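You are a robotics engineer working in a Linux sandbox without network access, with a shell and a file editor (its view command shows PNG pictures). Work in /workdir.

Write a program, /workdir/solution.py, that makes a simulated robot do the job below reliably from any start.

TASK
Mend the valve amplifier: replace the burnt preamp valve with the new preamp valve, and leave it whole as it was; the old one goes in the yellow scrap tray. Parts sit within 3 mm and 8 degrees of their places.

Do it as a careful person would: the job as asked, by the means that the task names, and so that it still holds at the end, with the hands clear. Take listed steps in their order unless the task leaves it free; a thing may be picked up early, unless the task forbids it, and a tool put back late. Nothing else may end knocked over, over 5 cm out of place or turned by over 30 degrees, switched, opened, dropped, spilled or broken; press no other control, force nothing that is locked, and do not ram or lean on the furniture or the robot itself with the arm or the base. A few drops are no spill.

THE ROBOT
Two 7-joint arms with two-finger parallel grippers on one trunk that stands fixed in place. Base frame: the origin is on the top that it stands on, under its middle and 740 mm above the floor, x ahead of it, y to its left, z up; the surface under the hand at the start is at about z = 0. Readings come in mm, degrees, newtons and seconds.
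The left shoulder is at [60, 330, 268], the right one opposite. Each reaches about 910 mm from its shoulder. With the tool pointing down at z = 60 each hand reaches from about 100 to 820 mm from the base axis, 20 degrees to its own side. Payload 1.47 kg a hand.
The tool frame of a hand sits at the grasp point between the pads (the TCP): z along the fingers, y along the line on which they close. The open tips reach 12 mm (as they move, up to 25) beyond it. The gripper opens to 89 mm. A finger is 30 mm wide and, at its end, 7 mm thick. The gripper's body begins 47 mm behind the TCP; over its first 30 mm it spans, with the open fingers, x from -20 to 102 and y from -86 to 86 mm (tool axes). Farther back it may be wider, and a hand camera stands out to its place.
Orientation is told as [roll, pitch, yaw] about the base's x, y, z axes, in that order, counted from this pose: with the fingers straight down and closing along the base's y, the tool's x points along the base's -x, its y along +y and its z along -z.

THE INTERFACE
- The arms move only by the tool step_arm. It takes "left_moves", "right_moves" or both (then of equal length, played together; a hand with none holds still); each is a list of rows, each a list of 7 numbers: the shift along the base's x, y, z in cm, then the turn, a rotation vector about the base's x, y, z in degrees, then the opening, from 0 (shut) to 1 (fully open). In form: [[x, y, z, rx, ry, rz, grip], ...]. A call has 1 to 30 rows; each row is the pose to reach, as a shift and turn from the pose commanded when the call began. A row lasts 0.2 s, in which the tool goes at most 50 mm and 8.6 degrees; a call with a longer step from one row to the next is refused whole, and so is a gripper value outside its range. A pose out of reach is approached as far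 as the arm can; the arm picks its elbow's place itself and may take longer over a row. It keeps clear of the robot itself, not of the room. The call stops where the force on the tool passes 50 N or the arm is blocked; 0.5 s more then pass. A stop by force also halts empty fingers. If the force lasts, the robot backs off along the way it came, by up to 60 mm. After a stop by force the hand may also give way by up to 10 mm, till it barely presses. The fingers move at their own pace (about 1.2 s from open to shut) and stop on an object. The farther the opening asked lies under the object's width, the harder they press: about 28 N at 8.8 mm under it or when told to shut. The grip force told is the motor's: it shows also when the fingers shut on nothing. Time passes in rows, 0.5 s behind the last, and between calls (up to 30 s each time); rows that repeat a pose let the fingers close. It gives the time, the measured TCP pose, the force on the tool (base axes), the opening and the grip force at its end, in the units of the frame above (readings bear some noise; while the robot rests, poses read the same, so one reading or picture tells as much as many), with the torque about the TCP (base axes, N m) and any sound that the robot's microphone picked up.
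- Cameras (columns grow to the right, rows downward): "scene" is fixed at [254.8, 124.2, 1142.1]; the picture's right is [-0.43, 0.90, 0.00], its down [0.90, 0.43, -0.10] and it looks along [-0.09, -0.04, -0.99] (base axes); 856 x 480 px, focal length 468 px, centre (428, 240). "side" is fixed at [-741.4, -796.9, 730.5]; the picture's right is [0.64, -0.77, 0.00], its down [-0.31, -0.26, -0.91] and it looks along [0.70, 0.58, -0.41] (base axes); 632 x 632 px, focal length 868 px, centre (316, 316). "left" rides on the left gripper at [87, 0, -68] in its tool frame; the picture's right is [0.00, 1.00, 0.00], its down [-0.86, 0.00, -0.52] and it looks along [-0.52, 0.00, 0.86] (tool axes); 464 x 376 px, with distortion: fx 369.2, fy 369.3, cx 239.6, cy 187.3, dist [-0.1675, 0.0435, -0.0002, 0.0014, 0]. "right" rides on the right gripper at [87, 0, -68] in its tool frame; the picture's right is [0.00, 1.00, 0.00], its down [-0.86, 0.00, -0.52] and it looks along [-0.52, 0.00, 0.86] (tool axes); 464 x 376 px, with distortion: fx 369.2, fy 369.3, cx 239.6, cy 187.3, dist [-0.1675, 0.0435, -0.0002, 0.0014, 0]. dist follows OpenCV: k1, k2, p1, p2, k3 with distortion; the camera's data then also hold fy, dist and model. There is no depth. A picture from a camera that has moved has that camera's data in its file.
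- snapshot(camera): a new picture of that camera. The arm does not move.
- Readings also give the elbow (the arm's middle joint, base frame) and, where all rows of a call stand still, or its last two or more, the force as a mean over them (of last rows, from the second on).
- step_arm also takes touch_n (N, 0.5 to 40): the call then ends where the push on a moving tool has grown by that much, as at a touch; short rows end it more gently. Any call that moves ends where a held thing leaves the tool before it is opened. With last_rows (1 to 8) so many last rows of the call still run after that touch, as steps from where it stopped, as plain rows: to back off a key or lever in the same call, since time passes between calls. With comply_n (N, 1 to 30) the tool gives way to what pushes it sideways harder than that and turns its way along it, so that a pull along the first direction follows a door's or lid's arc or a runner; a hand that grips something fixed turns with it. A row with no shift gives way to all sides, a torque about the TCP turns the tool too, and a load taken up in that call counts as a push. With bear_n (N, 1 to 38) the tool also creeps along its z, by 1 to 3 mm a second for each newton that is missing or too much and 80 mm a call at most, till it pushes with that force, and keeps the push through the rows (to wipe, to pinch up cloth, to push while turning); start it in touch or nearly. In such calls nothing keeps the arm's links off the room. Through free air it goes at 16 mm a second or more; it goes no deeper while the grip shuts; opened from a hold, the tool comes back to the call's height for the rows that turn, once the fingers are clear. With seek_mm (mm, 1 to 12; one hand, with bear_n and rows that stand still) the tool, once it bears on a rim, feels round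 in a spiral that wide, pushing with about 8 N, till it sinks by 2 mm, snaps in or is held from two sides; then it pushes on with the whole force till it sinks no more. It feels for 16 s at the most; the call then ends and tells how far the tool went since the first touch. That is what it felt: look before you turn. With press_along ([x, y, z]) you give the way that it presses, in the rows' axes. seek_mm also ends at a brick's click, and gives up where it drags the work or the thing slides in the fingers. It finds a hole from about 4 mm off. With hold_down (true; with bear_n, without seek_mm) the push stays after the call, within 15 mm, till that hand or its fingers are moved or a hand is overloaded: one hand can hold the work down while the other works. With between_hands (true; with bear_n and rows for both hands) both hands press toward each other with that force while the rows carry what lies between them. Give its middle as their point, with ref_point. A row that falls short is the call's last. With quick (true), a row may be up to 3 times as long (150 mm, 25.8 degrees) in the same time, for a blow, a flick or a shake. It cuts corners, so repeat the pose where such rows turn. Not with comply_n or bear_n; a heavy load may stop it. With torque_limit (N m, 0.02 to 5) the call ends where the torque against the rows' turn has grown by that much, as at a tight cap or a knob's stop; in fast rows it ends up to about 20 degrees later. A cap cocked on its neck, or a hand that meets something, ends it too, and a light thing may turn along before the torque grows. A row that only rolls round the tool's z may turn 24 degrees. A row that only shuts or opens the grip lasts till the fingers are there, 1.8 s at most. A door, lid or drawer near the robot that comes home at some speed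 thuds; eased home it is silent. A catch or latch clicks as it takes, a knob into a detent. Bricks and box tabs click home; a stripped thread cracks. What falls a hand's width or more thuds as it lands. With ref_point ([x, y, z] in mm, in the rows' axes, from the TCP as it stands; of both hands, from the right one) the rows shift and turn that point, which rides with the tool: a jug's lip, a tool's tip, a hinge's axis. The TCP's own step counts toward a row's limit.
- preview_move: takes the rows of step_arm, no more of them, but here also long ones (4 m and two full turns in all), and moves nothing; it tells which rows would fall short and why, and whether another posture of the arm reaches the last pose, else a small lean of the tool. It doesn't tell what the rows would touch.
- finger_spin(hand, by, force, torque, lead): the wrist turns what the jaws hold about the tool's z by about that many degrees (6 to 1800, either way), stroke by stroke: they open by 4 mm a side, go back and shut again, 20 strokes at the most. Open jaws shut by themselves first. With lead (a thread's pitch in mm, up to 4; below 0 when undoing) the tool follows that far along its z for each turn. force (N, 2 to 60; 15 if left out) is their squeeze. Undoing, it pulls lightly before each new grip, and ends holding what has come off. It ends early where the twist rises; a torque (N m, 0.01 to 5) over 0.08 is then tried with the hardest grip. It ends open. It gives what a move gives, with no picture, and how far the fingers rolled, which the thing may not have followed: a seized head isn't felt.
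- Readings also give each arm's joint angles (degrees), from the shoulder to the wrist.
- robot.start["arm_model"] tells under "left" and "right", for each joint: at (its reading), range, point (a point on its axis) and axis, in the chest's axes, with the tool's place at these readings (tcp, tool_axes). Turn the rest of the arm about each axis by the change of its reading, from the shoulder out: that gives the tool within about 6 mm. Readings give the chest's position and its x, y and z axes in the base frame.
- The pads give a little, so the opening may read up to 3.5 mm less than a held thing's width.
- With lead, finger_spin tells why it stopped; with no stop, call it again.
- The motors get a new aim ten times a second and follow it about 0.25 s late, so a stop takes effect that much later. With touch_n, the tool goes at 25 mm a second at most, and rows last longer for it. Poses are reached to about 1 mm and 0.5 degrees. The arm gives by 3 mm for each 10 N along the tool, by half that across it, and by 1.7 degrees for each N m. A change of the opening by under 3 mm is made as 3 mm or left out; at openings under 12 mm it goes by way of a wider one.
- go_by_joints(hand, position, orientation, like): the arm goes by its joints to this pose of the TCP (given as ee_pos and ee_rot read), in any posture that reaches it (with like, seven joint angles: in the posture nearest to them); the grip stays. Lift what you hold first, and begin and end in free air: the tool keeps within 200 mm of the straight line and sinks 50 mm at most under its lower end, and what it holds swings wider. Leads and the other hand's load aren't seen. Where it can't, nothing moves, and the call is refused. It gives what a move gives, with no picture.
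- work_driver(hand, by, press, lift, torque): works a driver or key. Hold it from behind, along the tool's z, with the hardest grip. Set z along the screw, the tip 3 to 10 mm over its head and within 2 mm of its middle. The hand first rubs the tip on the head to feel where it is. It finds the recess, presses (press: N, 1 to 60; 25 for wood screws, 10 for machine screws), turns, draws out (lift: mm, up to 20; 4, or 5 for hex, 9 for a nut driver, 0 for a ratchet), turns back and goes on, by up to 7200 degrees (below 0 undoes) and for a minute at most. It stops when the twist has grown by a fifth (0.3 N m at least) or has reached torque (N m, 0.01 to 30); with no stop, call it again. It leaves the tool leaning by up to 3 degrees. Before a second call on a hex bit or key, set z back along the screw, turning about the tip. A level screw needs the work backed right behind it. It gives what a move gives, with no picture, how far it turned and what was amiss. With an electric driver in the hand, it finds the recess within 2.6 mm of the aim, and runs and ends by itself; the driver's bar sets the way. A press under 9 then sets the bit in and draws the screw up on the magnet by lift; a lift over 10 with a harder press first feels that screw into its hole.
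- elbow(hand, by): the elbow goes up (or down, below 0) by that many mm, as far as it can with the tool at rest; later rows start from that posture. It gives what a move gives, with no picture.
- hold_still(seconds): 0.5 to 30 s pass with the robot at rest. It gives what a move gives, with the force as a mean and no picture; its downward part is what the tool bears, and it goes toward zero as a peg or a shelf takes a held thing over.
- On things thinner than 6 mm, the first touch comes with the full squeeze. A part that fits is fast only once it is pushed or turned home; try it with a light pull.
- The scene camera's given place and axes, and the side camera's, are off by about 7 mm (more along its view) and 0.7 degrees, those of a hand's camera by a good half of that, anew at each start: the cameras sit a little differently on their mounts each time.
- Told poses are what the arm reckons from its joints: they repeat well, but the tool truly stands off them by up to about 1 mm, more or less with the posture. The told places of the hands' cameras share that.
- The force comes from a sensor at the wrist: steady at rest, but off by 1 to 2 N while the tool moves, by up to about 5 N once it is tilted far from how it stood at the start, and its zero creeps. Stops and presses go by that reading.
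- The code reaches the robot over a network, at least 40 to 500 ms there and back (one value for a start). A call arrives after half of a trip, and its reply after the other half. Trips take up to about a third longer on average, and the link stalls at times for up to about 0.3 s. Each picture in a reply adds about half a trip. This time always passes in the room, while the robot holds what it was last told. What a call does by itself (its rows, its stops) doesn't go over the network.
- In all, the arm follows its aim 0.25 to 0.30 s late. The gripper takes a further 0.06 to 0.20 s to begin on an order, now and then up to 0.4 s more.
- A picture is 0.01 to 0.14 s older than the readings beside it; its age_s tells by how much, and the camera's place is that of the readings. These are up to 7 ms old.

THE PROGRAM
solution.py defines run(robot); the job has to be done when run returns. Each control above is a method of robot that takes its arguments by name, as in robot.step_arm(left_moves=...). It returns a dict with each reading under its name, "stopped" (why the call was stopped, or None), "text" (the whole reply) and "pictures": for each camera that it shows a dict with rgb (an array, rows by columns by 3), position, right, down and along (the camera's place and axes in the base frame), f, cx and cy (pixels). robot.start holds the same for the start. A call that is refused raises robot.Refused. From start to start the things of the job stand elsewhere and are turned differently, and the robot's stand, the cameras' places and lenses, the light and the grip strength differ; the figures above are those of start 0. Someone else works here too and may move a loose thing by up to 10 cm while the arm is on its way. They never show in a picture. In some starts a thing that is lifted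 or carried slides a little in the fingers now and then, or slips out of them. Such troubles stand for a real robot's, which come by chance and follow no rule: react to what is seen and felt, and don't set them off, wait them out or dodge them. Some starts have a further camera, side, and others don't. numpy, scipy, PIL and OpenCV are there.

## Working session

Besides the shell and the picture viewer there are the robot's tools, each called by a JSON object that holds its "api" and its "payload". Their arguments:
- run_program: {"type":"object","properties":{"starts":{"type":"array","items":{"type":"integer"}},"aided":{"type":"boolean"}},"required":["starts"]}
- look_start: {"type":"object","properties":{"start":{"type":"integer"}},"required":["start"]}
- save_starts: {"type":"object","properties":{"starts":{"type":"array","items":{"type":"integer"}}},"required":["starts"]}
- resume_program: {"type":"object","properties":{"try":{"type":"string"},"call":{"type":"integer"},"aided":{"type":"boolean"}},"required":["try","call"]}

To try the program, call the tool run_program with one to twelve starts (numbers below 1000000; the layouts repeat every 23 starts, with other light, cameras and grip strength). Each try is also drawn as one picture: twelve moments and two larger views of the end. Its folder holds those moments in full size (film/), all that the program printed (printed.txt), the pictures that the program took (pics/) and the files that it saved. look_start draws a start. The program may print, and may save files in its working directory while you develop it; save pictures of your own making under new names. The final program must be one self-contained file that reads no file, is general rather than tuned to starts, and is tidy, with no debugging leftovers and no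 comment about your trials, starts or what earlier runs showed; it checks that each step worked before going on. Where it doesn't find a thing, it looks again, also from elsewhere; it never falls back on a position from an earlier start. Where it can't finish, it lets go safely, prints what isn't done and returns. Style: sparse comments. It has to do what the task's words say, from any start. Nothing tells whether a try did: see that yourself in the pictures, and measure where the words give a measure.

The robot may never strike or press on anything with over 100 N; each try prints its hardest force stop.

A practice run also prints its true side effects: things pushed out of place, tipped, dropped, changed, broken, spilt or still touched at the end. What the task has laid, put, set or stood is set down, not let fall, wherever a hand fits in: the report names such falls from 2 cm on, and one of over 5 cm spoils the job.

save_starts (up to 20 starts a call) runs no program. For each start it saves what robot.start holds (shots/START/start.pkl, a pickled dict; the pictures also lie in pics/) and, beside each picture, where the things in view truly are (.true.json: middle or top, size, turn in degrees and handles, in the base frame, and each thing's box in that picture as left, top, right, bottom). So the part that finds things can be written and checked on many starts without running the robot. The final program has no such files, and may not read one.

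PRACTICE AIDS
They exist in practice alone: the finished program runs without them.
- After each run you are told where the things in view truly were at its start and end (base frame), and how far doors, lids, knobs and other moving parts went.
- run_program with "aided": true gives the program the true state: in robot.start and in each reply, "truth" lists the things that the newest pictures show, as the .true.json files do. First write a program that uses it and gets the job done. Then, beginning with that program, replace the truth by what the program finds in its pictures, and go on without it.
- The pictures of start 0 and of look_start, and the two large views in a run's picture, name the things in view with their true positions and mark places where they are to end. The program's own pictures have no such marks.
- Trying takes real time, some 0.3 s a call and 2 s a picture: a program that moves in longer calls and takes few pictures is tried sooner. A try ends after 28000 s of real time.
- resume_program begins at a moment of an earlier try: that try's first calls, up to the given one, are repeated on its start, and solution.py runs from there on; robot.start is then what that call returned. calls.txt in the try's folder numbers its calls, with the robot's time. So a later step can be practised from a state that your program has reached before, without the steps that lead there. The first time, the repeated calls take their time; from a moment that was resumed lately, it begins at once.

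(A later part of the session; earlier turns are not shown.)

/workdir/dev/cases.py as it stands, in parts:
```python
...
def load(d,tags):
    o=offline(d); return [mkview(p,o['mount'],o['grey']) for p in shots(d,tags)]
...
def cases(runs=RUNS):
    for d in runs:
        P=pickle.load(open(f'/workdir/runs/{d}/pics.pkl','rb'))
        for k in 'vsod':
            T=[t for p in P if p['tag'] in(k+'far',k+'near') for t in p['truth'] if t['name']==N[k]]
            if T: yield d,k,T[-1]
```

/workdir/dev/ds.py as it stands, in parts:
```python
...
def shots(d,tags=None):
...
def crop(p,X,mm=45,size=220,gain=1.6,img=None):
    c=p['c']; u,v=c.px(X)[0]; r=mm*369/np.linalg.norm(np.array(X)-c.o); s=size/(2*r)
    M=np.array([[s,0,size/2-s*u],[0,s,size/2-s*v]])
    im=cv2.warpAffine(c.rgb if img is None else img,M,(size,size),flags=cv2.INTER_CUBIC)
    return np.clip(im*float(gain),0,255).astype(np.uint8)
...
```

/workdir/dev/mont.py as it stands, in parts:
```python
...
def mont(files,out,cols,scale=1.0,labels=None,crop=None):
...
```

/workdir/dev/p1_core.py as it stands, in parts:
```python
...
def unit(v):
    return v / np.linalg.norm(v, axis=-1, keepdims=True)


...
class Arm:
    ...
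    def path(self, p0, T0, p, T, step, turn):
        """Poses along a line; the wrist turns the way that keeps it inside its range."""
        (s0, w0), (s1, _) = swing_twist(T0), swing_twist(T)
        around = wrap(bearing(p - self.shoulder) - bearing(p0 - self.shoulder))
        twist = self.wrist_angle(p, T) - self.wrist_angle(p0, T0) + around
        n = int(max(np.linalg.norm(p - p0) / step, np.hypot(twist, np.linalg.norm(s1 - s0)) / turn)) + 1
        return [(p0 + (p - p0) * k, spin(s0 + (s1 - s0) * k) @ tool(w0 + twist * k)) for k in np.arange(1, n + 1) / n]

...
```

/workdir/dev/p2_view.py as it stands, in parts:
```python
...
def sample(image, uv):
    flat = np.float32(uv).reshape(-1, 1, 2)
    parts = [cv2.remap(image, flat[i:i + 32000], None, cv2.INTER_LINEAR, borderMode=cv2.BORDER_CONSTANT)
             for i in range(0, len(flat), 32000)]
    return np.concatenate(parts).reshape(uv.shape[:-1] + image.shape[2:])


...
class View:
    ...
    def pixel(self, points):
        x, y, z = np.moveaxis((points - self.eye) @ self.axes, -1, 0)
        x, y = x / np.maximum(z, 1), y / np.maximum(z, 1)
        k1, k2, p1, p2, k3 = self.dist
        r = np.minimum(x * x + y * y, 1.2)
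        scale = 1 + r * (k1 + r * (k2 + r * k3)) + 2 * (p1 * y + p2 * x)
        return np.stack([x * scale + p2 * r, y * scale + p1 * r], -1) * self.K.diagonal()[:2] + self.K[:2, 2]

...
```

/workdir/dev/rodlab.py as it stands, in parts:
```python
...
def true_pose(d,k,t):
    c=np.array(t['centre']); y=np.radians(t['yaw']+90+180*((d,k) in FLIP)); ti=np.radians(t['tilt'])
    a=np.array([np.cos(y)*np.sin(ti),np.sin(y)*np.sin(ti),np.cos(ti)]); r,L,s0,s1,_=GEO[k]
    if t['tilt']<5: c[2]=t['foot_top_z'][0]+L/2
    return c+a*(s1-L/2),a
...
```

```bash
cd /workdir/dev && cat rodlab.py && cat train1.py && cat cases.py && cat ds.py && cat dbg.py && cat a3.py && cat q.py && cat lg.sh mont.py
```

```text
import sys,time; sys.path.insert(0,'/workdir/dev')
from cases import *
globals().update({k:v for k,v in g.items() if k not in('log',)})
np.set_printoptions(precision=2,suppress=True,linewidth=220)
FLIP={('013_start12','o'),('013_start2','d'),('013_start23','d'),('013_start5','s'),('013_start8','o'),('014_start42','v')}
NOSIGN={('012_start4','d'),('013_start11','s'),('013_start2','s')}
GEO={'v':(10.5,54,7.5,39.5,1),'d':(10.5,54,7.5,39.5,1),'o':(10.5,54,7.5,39.5,1),'s':(13,57,0,57,0)}
def true_pose(d,k,t):
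    c=np.array(t['centre']); y=np.radians(t['yaw']+90+180*((d,k) in FLIP)); ti=np.radians(t['tilt'])
    a=np.array([np.cos(y)*np.sin(ti),np.sin(y)*np.sin(ti),np.cos(ti)]); r,L,s0,s1,_=GEO[k]
    if t['tilt']<5: c[2]=t['foot_top_z'][0]+L/2
    return c+a*(s1-L/2),a
def cues(v):
    slope=np.hypot(*np.gradient(v.light))
    return np.dstack([v.light,slope/(slope+.04),np.minimum(np.linalg.norm(v.hue,axis=2),.4),v.clear]).astype(np.float32)
NAMES='dside dhead dfoot dneck eside ehead efoot eneck bcap bbody bout tint hole fhole cap band core'.split()
def traits(k,v,H,A):
    r,L,s0,s1,dome=GEO[k]
    ray=v.eye-H; dist=np.linalg.norm(ray,axis=1,keepdims=True); ray=ray/dist
    kap=(A*ray).sum(1,keepdims=True); e=unit(np.cross(A,ray)+1e-6); n=np.cross(ray,e)
    head,foot,U,W=(v.pixel(X)@[1,1j] for X in (H,H-A*(s1-s0),H+r*e,H+r*n))
    U,W,head,foot=(U-head)[:,None],(W-head)[:,None],head[:,None],foot[:,None]
    shrink=dist/(dist+kap*(s1-s0))-1
    def at(s,x,y):
        z=head+(foot-head)*s+(1+shrink*s)*(U*x+W*y)
        return sample(v.cues,np.stack([z.real,z.imag],-1))
    t=np.radians(np.linspace(25,155,5)); c,s=np.cos(t),np.sin(t); ak=abs(kap)
    st=np.repeat([.1,.37,.63,.9],2); sd=np.tile([1,-1],4)
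    G=[[at(st,sd*(1+o),0),at(0,c*(1+o),s*(np.maximum(ak,dome)+o)),at(1,c*(1+o),-s*(ak+o)),at(0,c*.85,-s*(kap*.85+o+.15*kap))] for o in(-.26,.28)]
    dark=[np.tanh((b[...,0]-a[...,0])/.25).mean(1) for a,b in zip(*G)]
    edge=[np.tanh(abs(b[...,0]-a[...,0])/.25+abs(b[...,2]-a[...,2])/.2).mean(1) for a,b in zip(*G)]
    t=np.arange(6)*np.pi/3; c,s=np.cos(t),np.sin(t)
    cap=at(0,.38*c,.38*s+.25*dome*(1-ak))
    x=np.tile([-.45,0,.45],3); body=at(np.repeat([.2,.5,.8],3),x,-kap*np.sqrt(1-x*x))
    out=np.concatenate(G[1][:3],1); inn=np.concatenate([G[0][0],G[0][1],cap,body],1)
    hole=lambda q:np.tanh((at(q,.72*c,.72*s*ak)[...,0]-at(q,.15*c,.15*s*ak)[...,0]-.2)/.4).mean(1)
    Lout=np.median(out[...,0],1)[:,None]
    rel=lambda P:np.tanh((P[...,0]-Lout)/.4).mean(1)
    kk=kap[:,0]
    F=np.c_[np.array(dark).T,np.array(edge).T,np.concatenate([cap,G[0][1]],1)[...,1].mean(1),body[...,1].mean(1),out[...,1].mean(1),inn[...,2].mean(1)*2.5,
            hole(0)*np.clip(kk*3-.3,0,1),hole(1)*np.clip(-kk*3-.3,0,1),rel(cap),rel(body[:,:3]),rel(body[:,3:])]
    return F,np.concatenate([out,inn],1)[...,3].min(1)>.5
def feats(k,V,room,H,A):
    tot=0;cnt=0
    for v in V:
        F,ok=traits(k,v,H,A)
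        ok=ok&room.in_sight(v.eye,H+UP*4)
        tot=tot+F*ok[:,None]; cnt=cnt+ok
    return tot/np.maximum(cnt,1)[:,None],cnt
def pose(k,X):
    r,L,s0,s1,dome=GEO[k]
    x,y,level,az,tilt=X.T; az,tilt=np.radians(az),np.radians(tilt); c,s=np.cos(tilt),np.sin(tilt)
    z=level+np.maximum(r*np.maximum(s,dome),np.maximum(s1*c+(6 if dome else r)*s,(s1-s0)*c+r*s))
    return np.c_[x,y,z],np.c_[s*np.cos(az),s*np.sin(az),c]
def score(k,V,room,X,w,full=False):
    H,A=pose(k,X); F,cnt=feats(k,V,room,H,A)
    r,L,s0,s1,dome=GEO[k]
    sunk=np.maximum(room.depth(H[:,None]-A[:,None]*np.array([0,.5,1])[:,None]*(s1-s0))+2,0)
    s=(F@w[:-1]+w[-1])
    s=np.where(s>0,s*np.sqrt(cnt/len(V)),s)-9*(cnt==0)-np.minimum(sunk/6,5)-((X[:,4]!=0)&(X[:,4]!=90))*(.7+4*(X[:,4]<32)+4*(room.near[room.cells(H)]<X[:,2]+8))
    return (s,F,cnt) if full else s
def seeds(k,V,room,near,radius):
    xy=room.xy[np.linalg.norm(room.xy-near[:2],axis=-1)<radius]
    top=room.at(xy); P=np.r_[np.c_[xy,0*top][top<30],np.c_[xy,top][np.isin(top,(4,12,60))]]
    out=[]
    for tilt,count in((0,1),(45,10),(72,14),(90,20)):
        X=np.c_[P,np.full((len(P),2),[0,tilt])]; H,_=pose(k,X)
        seen=0;busy=0
        for v in V:
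            ok=sample(v.clear,v.pixel(H))*room.in_sight(v.eye,H+UP*4); busy=busy+sample(v.stir,v.pixel(H))*ok; seen=seen+ok
        s=busy/np.maximum(seen,1); keep=np.argsort(-s)[:900]; keep=keep[s[keep]>.12]
        out+=[X[keep]+[0,0,0,az,0] for az in np.arange(count)*360/count]
    return np.concatenate(out)
def refine(k,V,room,X,w,rng,rounds=5,step=2.):
    for i in range(rounds):
        X=X[:max(len(X)//2,4)] if i else X
        N_=rng.normal(size=(len(X),40,5))*[1,1,0,4,4]*step*.7**i; N_[:,0]=0
        N_[...,4]*=((X[:,4]!=0)&(X[:,4]!=90))[:,None]
        C=X[:,None]+N_; s=score(k,V,room,C.reshape(-1,5),w).reshape(len(X),-1)
        X=C[np.arange(len(X)),s.argmax(1)]; s=s.max(1); o=np.argsort(-s); X,s=X[o],s[o]
    return X,s
def prep(V):
    for v in V:
        v.cues=cues(v); rad=np.float32(v.cues[...,1]*(1-v.cues[...,2]/.4))
        v.stir=cv2.GaussianBlur(rad,(0,0),2200/(v.eye[2]))
    return V
def sets(d,k,t):
    room=room_of(d,cage=k=='v'); room.near=ndimage.maximum_filter(room.top,9)
    for tag in [k+'far',k+'near']:
        V=load(d,[tag])
        if V: yield tag,prep(V),room
def true_X(k,H,A):
    X=np.array([[H[0],H[1],0,bearing(A),round(np.degrees(np.arccos(A[2])))]],float)
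    if X[0,4]>85: X[0,4]=90
    X[0,2]=H[2]-pose(k,X)[0][0,2]
    if abs(X[0,2])<3: X[0,2]=0
    return X
from rodlab import *
from scipy.optimize import minimize
rng=np.random.default_rng(0)
def W(**kw):
    w=np.zeros(len(NAMES)+1)
    for a,b in kw.items(): w[NAMES.index(a) if a!='b' else -1]=b
    return w
f='/tmp/w.pkl'
Ws=pickle.load(open(f,'rb')) if os.path.exists(f) else {'v':W(dhead=3,dneck=2,dside=1,bcap=6,bbody=2,bout=-3,tint=-3,cap=-1,eside=1,b=-5),
    'o':W(dside=2,dneck=-3,cap=2,band=-3,ehead=1,tint=-2,bout=-1,b=-4),'s':W(hole=4,eside=2,ehead=2,efoot=1,eneck=1,bout=-3,bbody=1,core=2,tint=-2,b=-4)}
DATA=pickle.load(open('/tmp/data.pkl','rb')) if os.path.exists('/tmp/data.pkl') else {}
for d,k,t in cases():
    kk='v' if k=='d' else k
    if kk not in sys.argv[1]: continue
    H,A=true_pose(d,k,t); w=Ws[kk]
    for tag,V,room in sets(d,k,t):
        t0=time.time()
        X=seeds(k,V,room,H+rng.normal(0,25,3),{'survey':220}.get(tag,150 if 'far' in tag else 90)); n=len(X)
        s=score(k,V,room,X,w); X=X[np.argsort(-s)[:120]]
        X0=X; X,s=refine(k,V,room,X,w,rng); tt=time.time()-t0
        X1,s1=refine(k,V,room,X0,w,rng,1,1.5)
        Xa=np.r_[X,X1]; sa,F,cnt=score(k,V,room,Xa,w,True); Hs,As=pose(k,Xa)
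        mid=lambda H,A:H-A*(GEO[k][3]-GEO[k][1]/2)
        err=np.linalg.norm(mid(Hs,As)-mid(H,A),axis=1); ang=np.degrees(np.arccos(np.clip(As@A,-1,1)))
        if (d,k) in NOSIGN: ang=np.minimum(ang,180-ang)
        bad=((err>13)|(ang>40))&(cnt>0)
        Xt,st=refine(k,V,room,true_X(k,H,A).repeat(4,0),w,rng,3,1.6 if tag=='survey' else .8); _,Ft,ct=score(k,V,room,Xt[:1],w,True)
        D=DATA.setdefault((kk,d,k,tag),dict(neg=np.zeros((0,len(NAMES)))))
        D['pos']=Ft[0] if ct[0]>0 and st[0]>-8 else None; D['cnt']=ct[0]; D['neg']=np.r_[D['neg'],F[bad][:60]][-240:]
        ok=err[0]<8 and ang[0]<20
        if not ok or '-v' in sys.argv: print(d[1:3]+d[9:],k,tag.ljust(6),len(V),ct[0],n,'%.1fs'%tt,'OK ' if ok else 'BAD','true %.1f'%st[0],'best %.1f'%s[0],'rival %.1f'%(sa[bad].max() if bad.any() else -9),'err %.1f ang %.0f'%(err[0],ang[0]),X[0].round() if not ok else '',flush=True)
pickle.dump(DATA,open('/tmp/data.pkl','wb'))
for kk in sys.argv[1]:
    D=[v for key,v in DATA.items() if key[0]==kk]
    P=np.array([v['pos'] for v in D if v['pos'] is not None and v['cnt']>0]); 
    def loss(w):
        l=np.logaddexp(0,-(P@w[:-1]+w[-1])).sum()
        for v in D:
            if len(v['neg']): 
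                z=v['neg']@w[:-1]+w[-1]; l+=np.logaddexp(0,np.logaddexp.reduce(2*z)/2-1)
        return l+.06*(w[:-1]**2).sum()+.15*np.sqrt(w[:-1]**2+.01).sum()
    Ws[kk]=minimize(loss,Ws[kk]).x; print(kk,len(P),dict(zip(NAMES+['b'],Ws[kk].round(1).tolist())))
pickle.dump(Ws,open(f,'wb'))
import sys,pickle,os; sys.path.insert(0,'/workdir/dev')
from ds import *
import types
g=lib('p1_core','p2_view','p3_room','p3_sparts','p4_job'); g['log']=lambda *a:None
N={'v':'new preamp valve','d':'new preamp valve','s':'valve shield','o':'burnt preamp valve'}
START=pickle.load(open('/workdir/shots/0/start.pkl','rb'))
def offline(d):
    """mount, grey, room things for a run"""
    f=f'/tmp/cache_{d}.pkl'
    if os.path.exists(f): return pickle.load(open(f,'rb'))
    S=[p for p in shots(d) if p['tag']=='survey']
    job=g['Job'](types.SimpleNamespace(start=START))
    job.mount=g['measure_mount']([p['pic'] for p in S],TOLD)
    job.grey=np.median([g['light_and_hue'](p['pic']['rgb'])[1] for p in S],(0,1,2))
    job.map_table([mkview(p,job.mount,job.grey) for p in S])
    out=dict(mount=job.mount,grey=job.grey,things={k:v.astype(np.float16) for k,v in job.room.things.items()},bare=job.room.bare,amp=(*job.amp.p[:2],job.amp.yaw))
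    pickle.dump(out,open(f,'wb')); return out
def mkview(p,mount,grey):
    q=p['pic']; T=np.array([q[k] for k in('right','down','along')]).T@TOLD[1].T
    v=g['View'](q,np.array(p['pos'],float),T,mount,p['w'],grey); v.info=p; return v
def load(d,tags):
    o=offline(d); return [mkview(p,o['mount'],o['grey']) for p in shots(d,tags)]
def room_of(d,cage=True):
    o=offline(d); r=g['Room'](); r.things={k:v.astype(float) for k,v in o['things'].items()}; r.bare=o['bare']
    r.put('x' if cage else 'cage'); return r
RUNS=[d.split('/')[-1] for d in sorted(glob.glob('/workdir/runs/01[0-4]_*'))]
def cases(runs=RUNS):
    for d in runs:
        P=pickle.load(open(f'/workdir/runs/{d}/pics.pkl','rb'))
        for k in 'vsod':
            T=[t for p in P if p['tag'] in(k+'far',k+'near') for t in p['truth'] if t['name']==N[k]]
            if T: yield d,k,T[-1]
import pickle,glob,numpy as np,cv2,sys
sys.path.insert(0,'/workdir/dev')
from cam import Cam
from mont import mont
def shots(d,tags=None):
    d=glob.glob('/workdir/runs/'+d)[0]; out=[]
    for p in pickle.load(open(d+'/pics.pkl','rb')):
        if tags and p['tag'] not in tags: continue
        if p['cam']!='left' and not tags: continue
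        q=dict(p['pic']); q['rgb']=cv2.imread(f"{d}/v{p['n']:03d}_{p['tag']}.png")[...,::-1].copy()
        p['pic']=q; p['c']=Cam(q); p['run']=d.split('/')[-1]
        p['t']={t['name']+('_top' if 'top' in t else ''):t for t in p['truth'] or []}
        out.append(p)
    return out
def crop(p,X,mm=45,size=220,gain=1.6,img=None):
    c=p['c']; u,v=c.px(X)[0]; r=mm*369/np.linalg.norm(np.array(X)-c.o); s=size/(2*r)
    M=np.array([[s,0,size/2-s*u],[0,s,size/2-s*v]])
    im=cv2.warpAffine(c.rgb if img is None else img,M,(size,size),flags=cv2.INTER_CUBIC)
    return np.clip(im*float(gain),0,255).astype(np.uint8)
FULL=['008_start1','009_start3','009_start7','009_start10','009_start13','009_start16']
ALL=FULL+['009_start5','009_start18','009_start19']
import os
def lib(*parts):
    g={}
    exec(''.join(open(f'/workdir/dev/{p}.py').read() for p in parts),g); return g
def told_of(d):
    n=int(d.split('start')[1]); s=pickle.load(open(f'/workdir/shots/{n}/start.pkl','rb')); return s
def draw(view,curves,gain=1.5,scale=2,col=(0,255,0)):
    im=cv2.resize(np.clip(view.rgb*gain,0,255).astype(np.uint8),None,fx=scale,fy=scale,interpolation=cv2.INTER_CUBIC)
    for pts in curves:
        for u,v in view.pixel(pts):
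            if abs(u)<2000 and abs(v)<2000: cv2.circle(im,(int((u+.5)*scale*16-8),int((v+.5)*scale*16-8)),16,col,-1,cv2.LINE_AA,4)
    return im
TOLD=(np.array([86.5,0,-68.]),np.array([[0,1,0],[-.8560,0,-.5170],[-.5170,0,.8560]]).T)
def view_of(g,p,mount=TOLD):
    q=p['pic']; T=np.array([q[k] for k in('right','down','along')]).T@TOLD[1].T
    return g['View'](q,np.array(p['pos'],float),T,mount,p['w'])
def views_of(g,d,tags=None):
    S=shots(d); m=g['measure_mount']([p['pic'] for p in S if p['w']>88 and p['tag'] in('survey','vfar','cage')],TOLD)
    out=[]
    for p in S:
        if tags is None or p['tag'] in tags:
            v=view_of(g,p,m); v.info=p; out.append(v)
    return out

import pickle as _pk
def log(*a):
    with open('log.txt','a') as f: print(*[np.round(x,2) if isinstance(x,(np.ndarray,float)) else x for x in a],file=f)
class Spy:
    def __init__(s,r): s.r=r; s.start=r.start; s.Refused=r.Refused; s.n=0; s.truth={}; s.tag=''; s.note(r.start); s.pics=[]
    def note(s,o):
        for t in o.get('truth',[]): s.truth[t['name']+('_top' if 'top' in t else '')]=t
    def __getattr__(s,name):
        def call(**kw):
            s.n+=1
            try: o=getattr(s.r,name)(**kw)
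            except s.Refused as e:
                log(s.n,name,'REFUSED',str(e)[:200]); raise
            s.note(o)
            opt={k:v for k,v in kw.items() if not k.endswith('_moves') and k not in('position','orientation','like','hand')}
            h='right' if 'right_moves' in kw or kw.get('hand')=='right' else 'left'
            if name=='snapshot':
                p=dict(o['pictures'][kw['camera']]); p.pop('rgb')
                s.pics.append(dict(n=s.n,tag=s.tag,cam=kw['camera'],pic=p,truth=o.get('truth'),pos=s.last['left_ee_pos'],rot=s.last['left_ee_rot'],w=s.last['left_grip_width']))
                cv2.imwrite(f"v{s.n:03d}_{s.tag}.png",o['pictures'][kw['camera']]['rgb'][...,::-1])
                _pk.dump(s.pics,open('pics.pkl','wb'))
                log(s.n,'snap',s.tag)
            elif name=='preview_move': log(s.n,'preview',o['text'][:170])
            else:
                s.last=o
                extra=[l[:150] for l in o['text'].split('\n') if not l.startswith(('left_','right_','time','chest','left joints allow','right joints allow'))]
                log(s.n,name[:4],h[0],'t',o['time'],o[h+'_ee_pos'],o[h+'_ee_rot'],'F',o[h+'_contact_force'],'M',o[h+'_moment'],'w',o[h+'_grip_width'],'J',[int(j) for j in o[h+'_joint angles']],opt or '',extra or '')
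            return o
        return call

def run(robot):
    robot=Spy(robot); robot.last=robot.start
    rng=np.random.default_rng(int(robot.start['pictures']['left']['rgb'].sum()))
    job=Job(robot); arm=job.arm; robot.tag='survey'; job.survey()
    names={'cage':'valve cage','shield':'valve shield','burnt valve':'burnt preamp valve','new valve':'new preamp valve'}
    def true(part):
        t=robot.truth[names[part.name]]; return np.array(t['centre'],float),t
    def stand(part):
        c,t=true(part); part.p=c*[1,1,0]+UP*t['foot_top_z'][0]; part.R=np.eye(3); job.room.stamp(part)
    def looks(part,tag,guess):
        arm.move(grip=60); robot.tag=tag+'far'; job.look_round(guess,340)
        if names[part.name] not in robot.truth: return
        c,t=true(part); log('TRUE',t)
        job.room.put(part.name,job.room.disc(c,12 if t['tilt']<10 else 25,t['foot_top_z'][1]))
        arm.move(grip=part.width+18); robot.tag=tag+'near'; job.look_round(c,210)
    def drop(part,goal,yaw,tag):
        rows=next(job.route(goal,tool(yaw)))
        k=int(len(rows)*rng.uniform(.25,.9)); arm.follow(rows[:k]); at=arm.p*[1,1,0]
        arm.move(arm.p+UP*12,spin(np.r_[rng.normal(0,14,2),0])@arm.T)
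        arm.move(grip=part.width+8); job.held=None; arm.move(arm.p+UP*30,rest=5); log('DROP',at)
        looks(part,tag,at+UP*(20+min(job.room.at(at),60)))
    looks(job.new,'v',job.board.p+UP*25)
    if QUICK: return
    robot.tag='cage'; job.look_round(job.amp([0,0,150]),220); stand(job.cage)
    old=job.amp; job.amp=Pose(*job.cage.p[:2],0); job.room.things['amp']=np.roll(job.room.things['amp'],np.rint((job.amp.p-old.p)[:2]/3).astype(int),(0,1))
    arm.move(grip=32); p=job.reach_for(job.cage); robot.tag='cageover'; job.view(); job.take_hold(job.cage,p); robot.tag='cagegrip'; job.view()
    job.lift(100); robot.tag='cageup'; job.view()
    job.set_down(job.free_spots((45,123),job.amp([60,400,0]))); robot.tag='cagepark'; job.view(); job.look_round(job.cage.p+UP*90,220)
    S=job.amp([0,56,DECK]); job.shield.p=S; job.room.stamp(job.shield); arm.move(grip=42)
    robot.tag='open'; job.look_round(S+UP*40,190)
    job.travel(S+UP*(51+HOVER),tool(0)); robot.tag='shieldover'; job.view(); job.take_hold(job.shield,S+UP*51); robot.tag='shieldgrip'; job.view(); job.lift(70)
    job.old.p=S+UP*2; job.room.stamp(job.old); robot.tag='shieldup'; job.view()
    if rng.random()<.3:
        job.set_down(job.free_spots((30,30),job.amp([120,200,0]))); looks(job.shield,'s',job.shield.p+UP*25)
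    else: drop(job.shield,np.array([270,270,100.]),60,'s')
    arm.move(grip=36); job.travel(S+UP*(50+HOVER),tool(0)); robot.tag='oldover'; job.view(); job.take_hold(job.old,S+UP*50); job.lift(40)
    drop(job.old,job.tray.p+UP*100,90,'o')
    robot.tag='socket'; job.look_round(S+UP*8,170)
    c,t=true(job.new)
    if t['tilt']<10:
        stand(job.new); arm.move(grip=39); p=job.reach_for(job.new); robot.tag='newover'; job.view(); job.take_hold(job.new,p); job.lift(30); robot.tag='newup'; job.view()
        drop(job.new,S+UP*100,0,'d')
QUICK=True
#!/bin/bash
# compact log: lg.sh run from to
awk -v a=$2 -v b=$3 '{ if ($1 ~ /^[0-9]+$/) n=$1; if (n>=a && n<=b) print }' runs/$1*/log.txt | sed -e 's/, /,/g' -e 's/ M \[[^]]*\]//' -e "s/ (left hand): the force on the tool changed by as much as was asked.*/ TOUCH/" -e 's/step l t //' | cut -c1-${4:-210}
import sys
from PIL import Image, ImageDraw
def mont(files,out,cols,scale=1.0,labels=None,crop=None):
    ims=[Image.open(f).convert('RGB') if isinstance(f,str) else Image.fromarray(f) for f in files]
    if crop: ims=[i.crop(crop) for i in ims]
    ims=[i.resize((int(i.width*scale),int(i.height*scale)),Image.LANCZOS) for i in ims]
    w=max(i.width for i in ims);h=max(i.height for i in ims)
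    rows=(len(ims)+cols-1)//cols
    M=Image.new('RGB',(w*cols,h*rows))
    for k,i in enumerate(ims):
        M.paste(i,((k%cols)*w,(k//cols)*h))
        ImageDraw.Draw(M).text(((k%cols)*w+3,(k//cols)*h+3),str(labels[k]) if labels else (files[k][-28:] if isinstance(files[k],str) else str(k)),fill=(255,255,0))
    M.save(out)
if __name__=='__main__':
    mont(sys.argv[4:],sys.argv[1],int(sys.argv[2]),float(sys.argv[3]))
```

```bash
cd /workdir/dev && cat a1.py; ls /workdir /workdir/*/ | head -80; df -h /workdir /tmp
```

```text
def run(robot):
    robot=Spy(robot); robot.last=robot.start
    L,R=Arm(robot,'left'),Arm(robot,'right')
    def snap(tag,c='left'):
        robot.tag=tag; robot.snapshot(camera=c)
    def tr(n): return np.array(robot.truth[n]['centre'],float)
    def jump(p,T):
        p=np.array(p,float); q=L.posture(p,T)
        return q is not None and L.by_joints(p,T,q)
    def view(P,yaw,dist,tag,pitch=0):
        T=tool(yaw,pitch); p=np.array(P)-T@(EYE+dist*unit(np.array([-.47,0,.88])))
        if L.reaches(L.path(L.p,L.T,p,T,60,20)) and L.move(p,T,rest=1): snap(tag)
    for q in ([100,-30,-100,95,0,70,-90],[150,-10,-168,80,0,75,-90]):
        x,M,_,_=R.forward(np.array(q,float)); R.by_joints(x,M,q)
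    snap('scene','scene')
    L.move(L.p*[1,1,0]+[0,0,400])
    jump([250,30,400],tool(150)); snap('survey')
    jump([160,-120,330],tool(240)); snap('survey')
    jump([190,-200,330],tool(180)); snap('survey')
    V=tr('new preamp valve')
    a=bearing(V-R.shoulder)+180
    for y in (a-70,a-35,min(a+20,262)): view(V,y,260,'vfar')
    for y in (min(a+20,262),a-25,a-70): view(V,y,185,'vnear')
    L.move(L.p*[1,1,0]+[0,0,300])
    if robot.truth['new preamp valve']['tilt']>10: return
    C=tr('valve cage')*[1,1,0]
    for y,d in ((240,300),(170,230),(90,170),(10,230)): view(C+[10,0,150],y,d,'cage')
    L.move(C+[0,0,230],tool(90),grip=40)
    L.move(C+[0,0,179],step=8,touch_n=5); snap('preclose'); L.move(grip=0); snap('cagegrip')
    L.move(C+[0,0,200],step=4); L.move(C+[0,0,280],step=15); snap('cageup')
    K=np.array([190,600,0.])
    L.move([290,250,280],step=25); L.move([290,450,280],step=25); L.move(K+[0,0,280],step=25); L.move(K+[0,0,125],step=20); snap('cageup')
    L.move(K+[0,0,118.5],step=2,rest=1); L.move(grip=40); L.move(K+[0,0,230]); snap('cagepark')
    S=C+[0,56,0]
    L.move([300,400,230]); L.move([280,200,230]); L.move(S+[0,0,220])
    for y,d in ((170,220),(90,200),(0,200)): view(S+[0,-10,70],y,d,'open')
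    L.move(S+[0,0,150],tool(0),grip=42,rest=1); snap('shieldover')
    L.move(S+[0,0,112],step=8,touch_n=5); snap('preclose'); L.move(grip=0); snap('shieldgrip')
    L.move(S+[0,0,135],step=4); L.move(S+[0,0,200],step=15); snap('shieldup')
    H=np.array([280,450,0.])
    L.move([280,200,200],tool(60),step=25); L.move(H+[0,0,200],tool(120),step=25); L.move(H+[0,0,60],step=25); L.move(H+[0,0,45],step=3,touch_n=2)
    L.move(grip=42); L.move(H+[0,0,130]); snap('shieldpark'); L.move(H+[0,0,200])
    L.move([280,200,200],tool(60)); L.move(S+[0,0,200],tool(0)); L.move(S+[0,0,150],rest=1); snap('oldover')
    L.move(S+[0,0,110],step=8,touch_n=5); snap('preclose'); L.move(grip=0); snap('oldgrip')
    L.move(S+[0,0,125],step=2); L.move(S+[0,0,200],step=15); snap('oldup')
    Y=np.array(robot.truth['yellow scrap tray_top']['top'],float)*[1,1,0]
    L.move([260,-100,200],tool(60),step=25); L.move(Y+[0,0,170],tool(90),step=25); snap('tray')
    Y=np.array(robot.truth['yellow scrap tray_top']['top'],float)*[1,1,0]
    L.move(Y+[0,0,170]); L.move(Y+[0,0,60],step=20); L.move(Y+[0,0,45],step=3,touch_n=2); L.move(grip=40); L.move(Y+[0,0,170]); snap('trayafter')
    L.move([220,-180,220],tool(170)); snap('survey2')
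    t=robot.truth['new preamp valve']; V=tr('new preamp valve'); log('valve',t)
    if t['tilt']>10: return
    a=bearing(V-R.shoulder)+180; yaw=min(a,255); stripe=t['yaw']-90
    pitch=-18 if np.linalg.norm((V-R.shoulder)[:2])<130 else 0
    T=tool(yaw,pitch); G=V+[0,0,21]
    L.move(G-T[:,2]*130,T,grip=42); L.move(G-T[:,2]*45,rest=1); snap('newover'); log('valve',robot.truth['new preamp valve'])
    L.move(G,step=8,touch_n=3); snap('preclose'); L.move(grip=0); snap('newgrip')
    L.move(G+[0,0,30],step=8); L.move(G+[40,10,120],step=20); snap('newup')
    W=np.array([285,C[1]-190,0.])
    L.move(W+[0,0,180],tool(170,pitch),step=25); stripe+=170-yaw
    L.move(W+[0,0,56],step=20); L.move(W+[0,0,40],step=3,touch_n=2); L.move(grip=42); L.move(L.p-L.T[:,2]*80)
    for y in (240,150,60,-30): view(W+[0,0,25],y,190,'work')
    t=robot.truth['new preamp valve']; V=tr('new preamp valve'); log('valve',t,stripe); stripe=t['yaw']-90
    az=bearing(V-L.shoulder)+180; yaw=az+np.clip(wrap(stripe-180-az),-160,160); off=wrap(stripe-180-yaw)
    G=V*[1,1,0]+[0,0,48]
    L.move(G+[0,0,80],tool(yaw)); L.move(G+[0,0,45],rest=1); snap('newover')
    L.move(G,step=8,touch_n=3); snap('preclose'); L.move(grip=0); snap('newgrip')
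    L.move(G+[0,0,30],step=8); snap('newup'); L.move(G+[0,0,152],step=20)
    L.move(S+[0,0,200],tool(-off),step=25); L.move(S+[0,0,150],step=15,rest=1); snap('insert')
    L.move(S+[0,0,121],step=8,rest=2); snap('insert'); log('valve',robot.truth['new preamp valve'])
    L.move(S+[0,0,105],step=2,touch_n=4)
    L.move(rest=12,bear_n=18); snap('pushed'); log('valve',robot.truth['new preamp valve'])
    L.move(L.p+[0,0,4.5],rest=2)
    L.move(grip=40); L.move(S+[0,0,150],tool(0),rest=1); snap('seated'); L.move(S+[0,0,200])
    L.move([280,200,200],tool(60)); L.move(H+[0,0,200],tool(120),grip=42); L.move(H+[0,0,100],rest=1); snap('shieldpark')
    H=tr('valve shield')*[1,1,0]; L.move(H+[0,0,100]); L.move(H+[0,0,52],step=8,touch_n=3); snap('preclose'); L.move(grip=0); snap('shieldgrip')
    L.move(H+[0,0,200],step=20); L.move([280,200,200],tool(60),step=25); L.move(S+[0,0,200],tool(0),step=25); L.move(S+[0,0,172],step=10,rest=1); snap('shieldup')
    L.move(S+[0,0,108],step=4,touch_n=3); L.move(grip=42); L.move(S+[0,0,150],rest=1); snap('shieldover'); L.move(S+[0,0,230])
    L.move([280,200,230],tool(60)); L.move([300,400,230],tool(90)); L.move(K+[0,0,230],grip=40,rest=1); snap('cagepark')
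    K=tr('valve cage')*[1,1,0]; L.move(K+[0,0,160]); L.move(K+[0,0,119],step=8,touch_n=5); snap('preclose'); L.move(grip=0); snap('cagegrip')
    L.move(K+[0,0,280],step=20); L.move([290,450,280],step=25); L.move([290,250,280],step=25); L.move(C+[0,0,280],step=25); snap('cageup')
    L.move(C+[0,0,205],step=10,rest=1,touch_n=5); snap('cagelow'); L.move(C+[0,0,178.5],step=3,touch_n=6,rest=1)
    L.move(grip=40); L.move(C+[0,0,280],grip=80); snap('done')
/workdir:
__pycache__
dev
pics
runs
shots
solution.py
start0

/workdir/__pycache__/:
solution.cpython-313.pyc

/workdir/dev/:
a1.py
a2.py
a3.py
arm.py
base.py
cam.py
cases.py
dbg.py
ds.py
e1.py
e2.py
e3.py
e4.py
e5.py
kin.py
lg.sh
mk.sh
mont.py
p1_core.py
p2_view.py
p3_room.py
p3_sparts.py
p4_job.py
q.py
rodlab.py
summ.py
t_map.py
train1.py

/workdir/pics/:

/workdir/runs/:
003_start0
004_start0
005_start0
006_start18
007_start2
008_start1
009_start10
009_start13
009_start16
009_start18
009_start19
009_start3
009_start5
009_start7
010_start18
010_start5
011_start18
012_start0
012_start4
013_start11
013_start12
013_start2
013_start23
013_start5
013_start6
013_start8
013_start9
014_start30
014_start33
014_start37
014_start38
014_start40
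014_start41
014_start42
014_start43
Filesystem      Size  Used Avail Use% Mounted on
/dev/vda        252G  2.4G   79G   3% /
/dev/vda        252G  2.4G   79G   3% /
```

```bash
cd /workdir/dev && cat > /tmp/show1.py <<'E'
import sys; sys.path.insert(0,'/workdir/dev')
from rodlab import *
ims=[];labs=[]
for d,k,t in cases():
    if k not in 'vd' or t['tilt']<10: continue
    H,A=true_pose(d,k,t); c=H-A*12
    P=shots(d,[k+'far',k+'near'])
    row=[crop(p,c,42,200,1.5) for p in P][:6]
    row+= [np.zeros((200,200,3),np.uint8)]*(6-len(row))
    ims+=row; labs+=[f"{d[1:3]}_{d[9:]} {k} t{t['tilt']:.0f}"]+['']*5
print(len(ims)//6)
mont(ims[:42],'/tmp/m1.png',6,1,labs); mont(ims[42:],'/tmp/m2.png',6,1,labs[42:])
E
OMP_NUM_THREADS=1 python3 /tmp/show1.py
```

```text
12
```

View /tmp/m1.png

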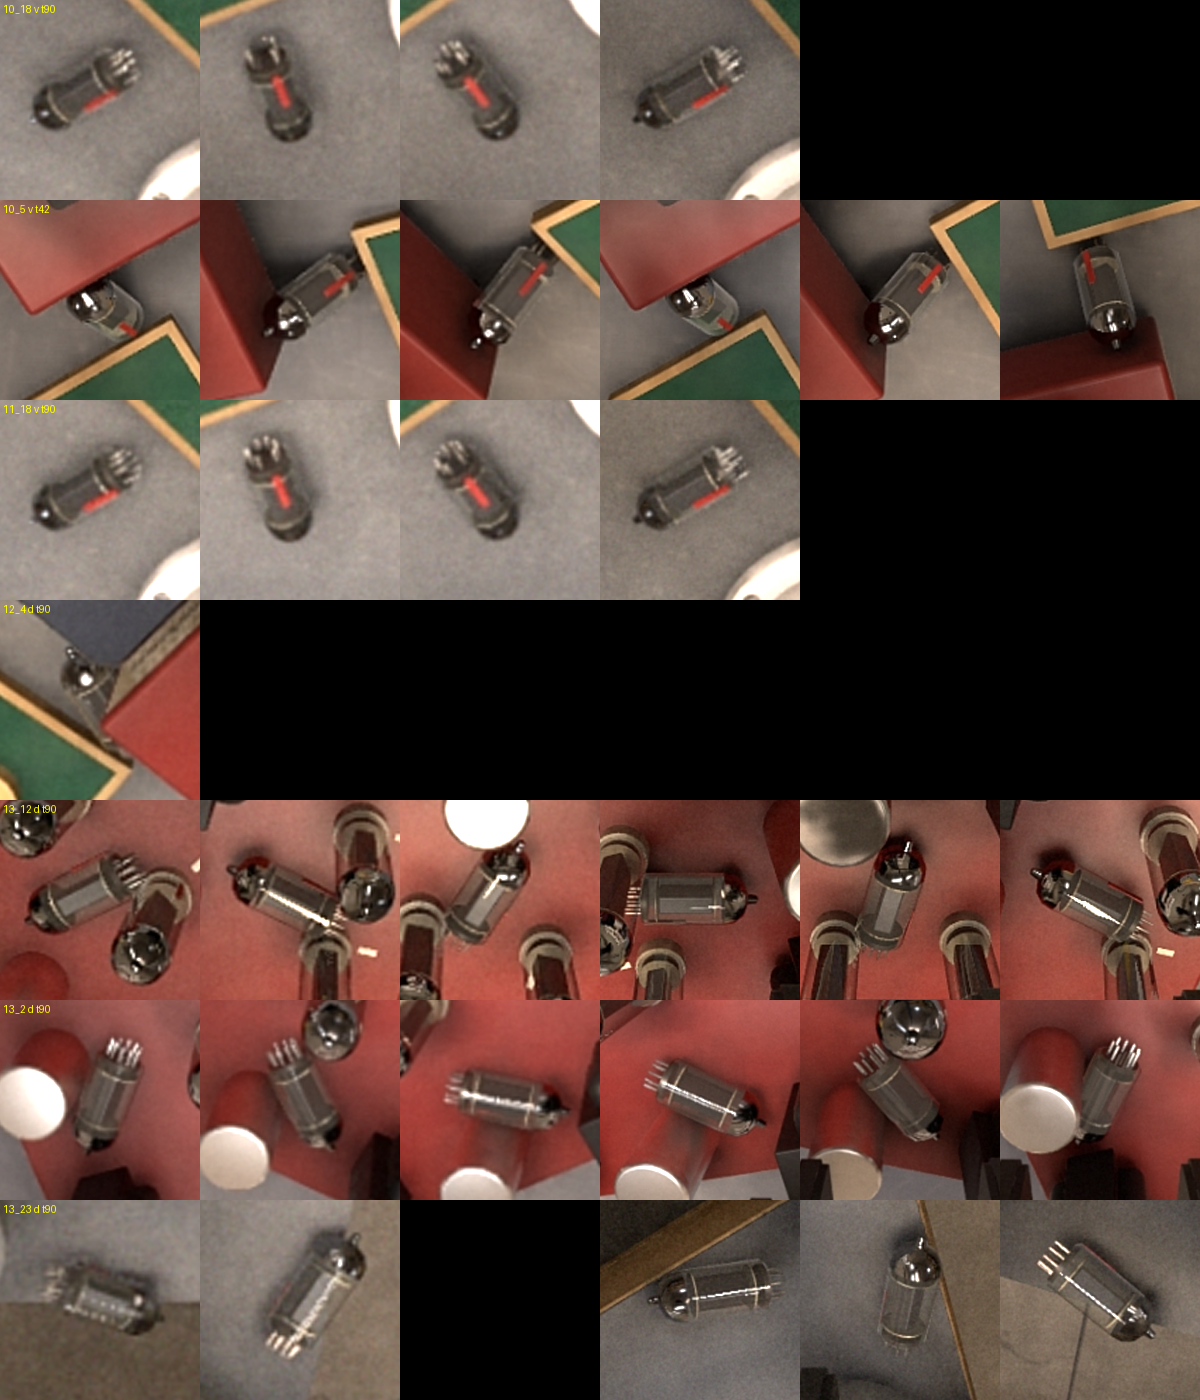

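View /tmp/m2.png

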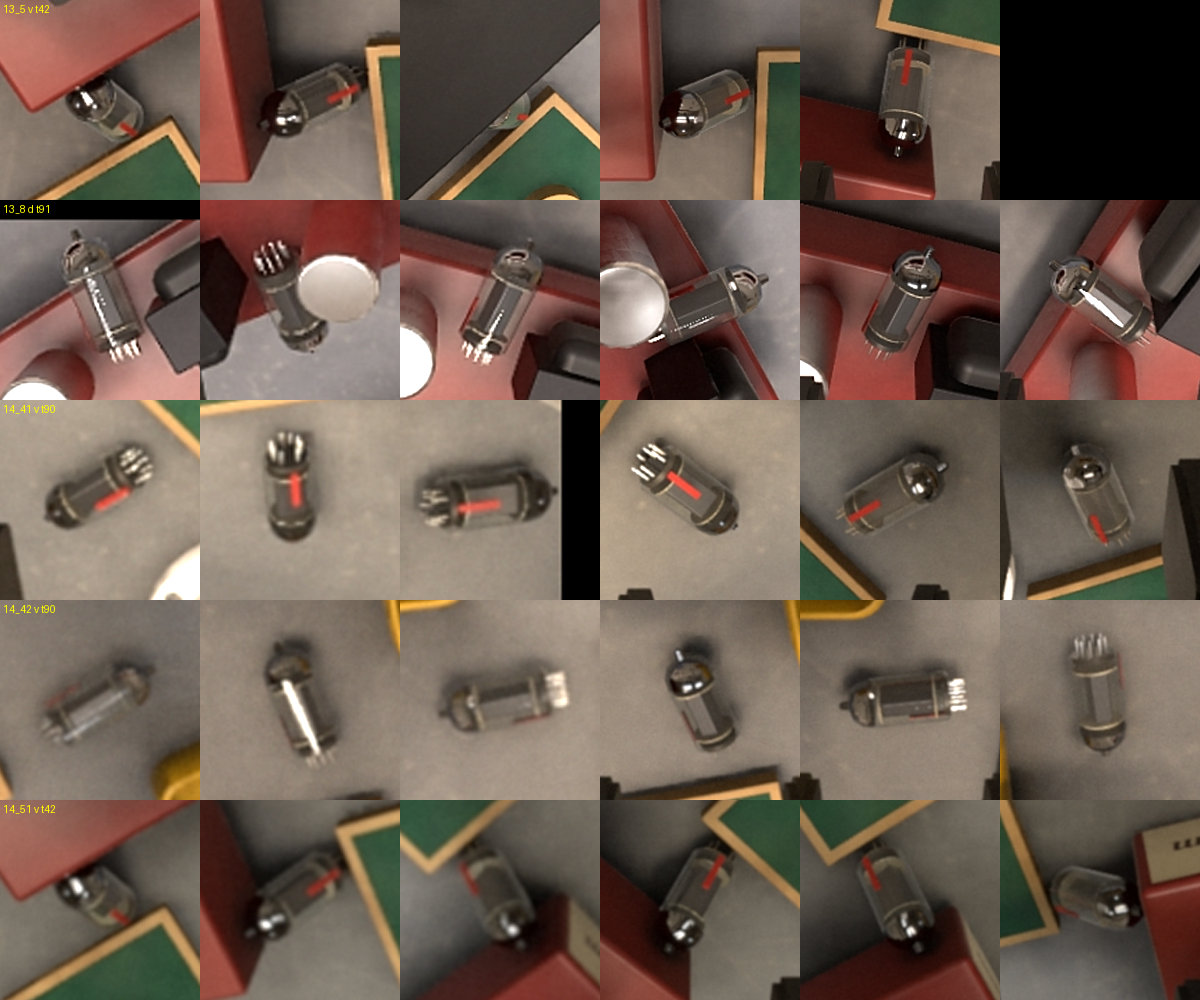

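```bash
cd /workdir/dev && cat > /tmp/show2.py <<'E'
import sys; sys.path.insert(0,'/workdir/dev')
from rodlab import *
ims=[];labs=[]
for d,k,t in cases():
    if k not in 'vd' or d=='012_start4': continue
    H,A=true_pose(d,k,t); foot=H-A*39.5
    for v in load(d,[k+'near']):
        ray=unit(v.eye-(foot+A*27)); kap=A@ray
        if abs(kap)>(.25 if t['tilt']>10 else .8): continue
        e=unit(np.cross(A,ray)); n=np.cross(e,A)
        s,x=np.meshgrid(np.arange(60,-6,-.2),np.arange(-15,15,.2),indexing='ij')
        dep=np.sqrt(np.maximum(9.5**2-x*x,0))
        P=foot+s[...,None]*A+x[...,None]*e+dep[...,None]*n*np.sign(n@ray)
        im=np.clip(sample(v.rgb,v.pixel(P))*1.8,0,255).astype(np.uint8)
        for z in range(0,60,10): im[int((60-z)*5)-1,:12]=(0,255,0)
        ims.append(im); labs.append(f"{d[9:]}{k} {kap:.2f}")
print(len(ims))
mont(ims[:24],'/tmp/m1.png',8,1,labs)
E
OMP_NUM_THREADS=1 python3 /tmp/show2.py
```

```text
17
```

View /tmp/m1.png

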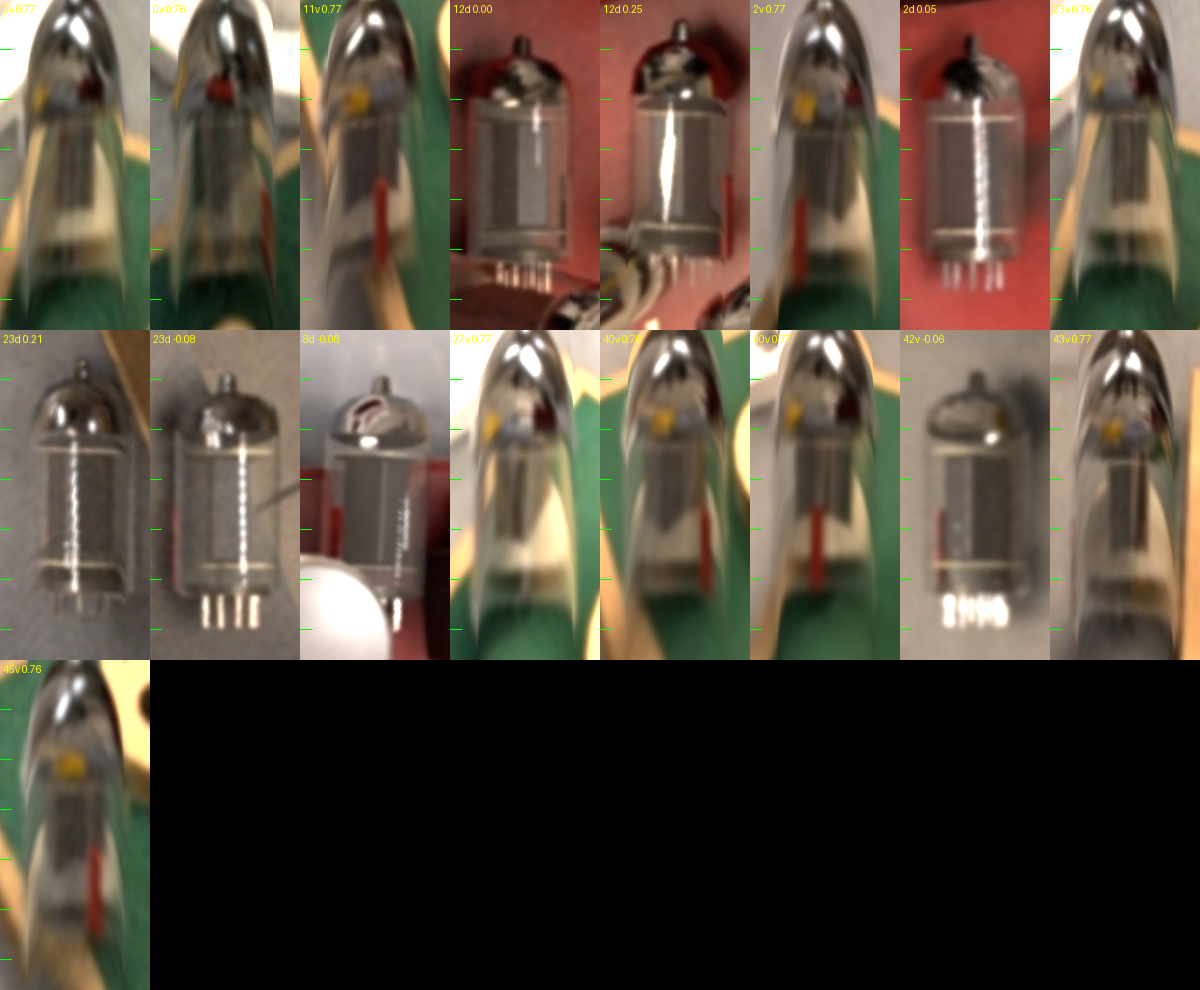

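```bash
cd /workdir/dev && cat > /tmp/show1.py <<'E'
import sys; sys.path.insert(0,'/workdir/dev')
from rodlab import *
ims=[];labs=[]
for d,k,t in cases():
    if k not in 's': continue
    H,A=true_pose(d,k,t); c=H-A*28
    P=shots(d,[k+'near'])
    row=[crop(p,c,42,133,1.5) for p in P][:3]
    row+= [np.zeros((133,133,3),np.uint8)]*(3-len(row))
    ims+=row; labs+=[f"{d[1:3]}_{d[9:]} {k} t{t['tilt']:.0f}"]+['']*2
mont(ims,'/tmp/m1.png',9,1,labs)
E
OMP_NUM_THREADS=1 python3 /tmp/show1.py
```

```text
(no output)
```

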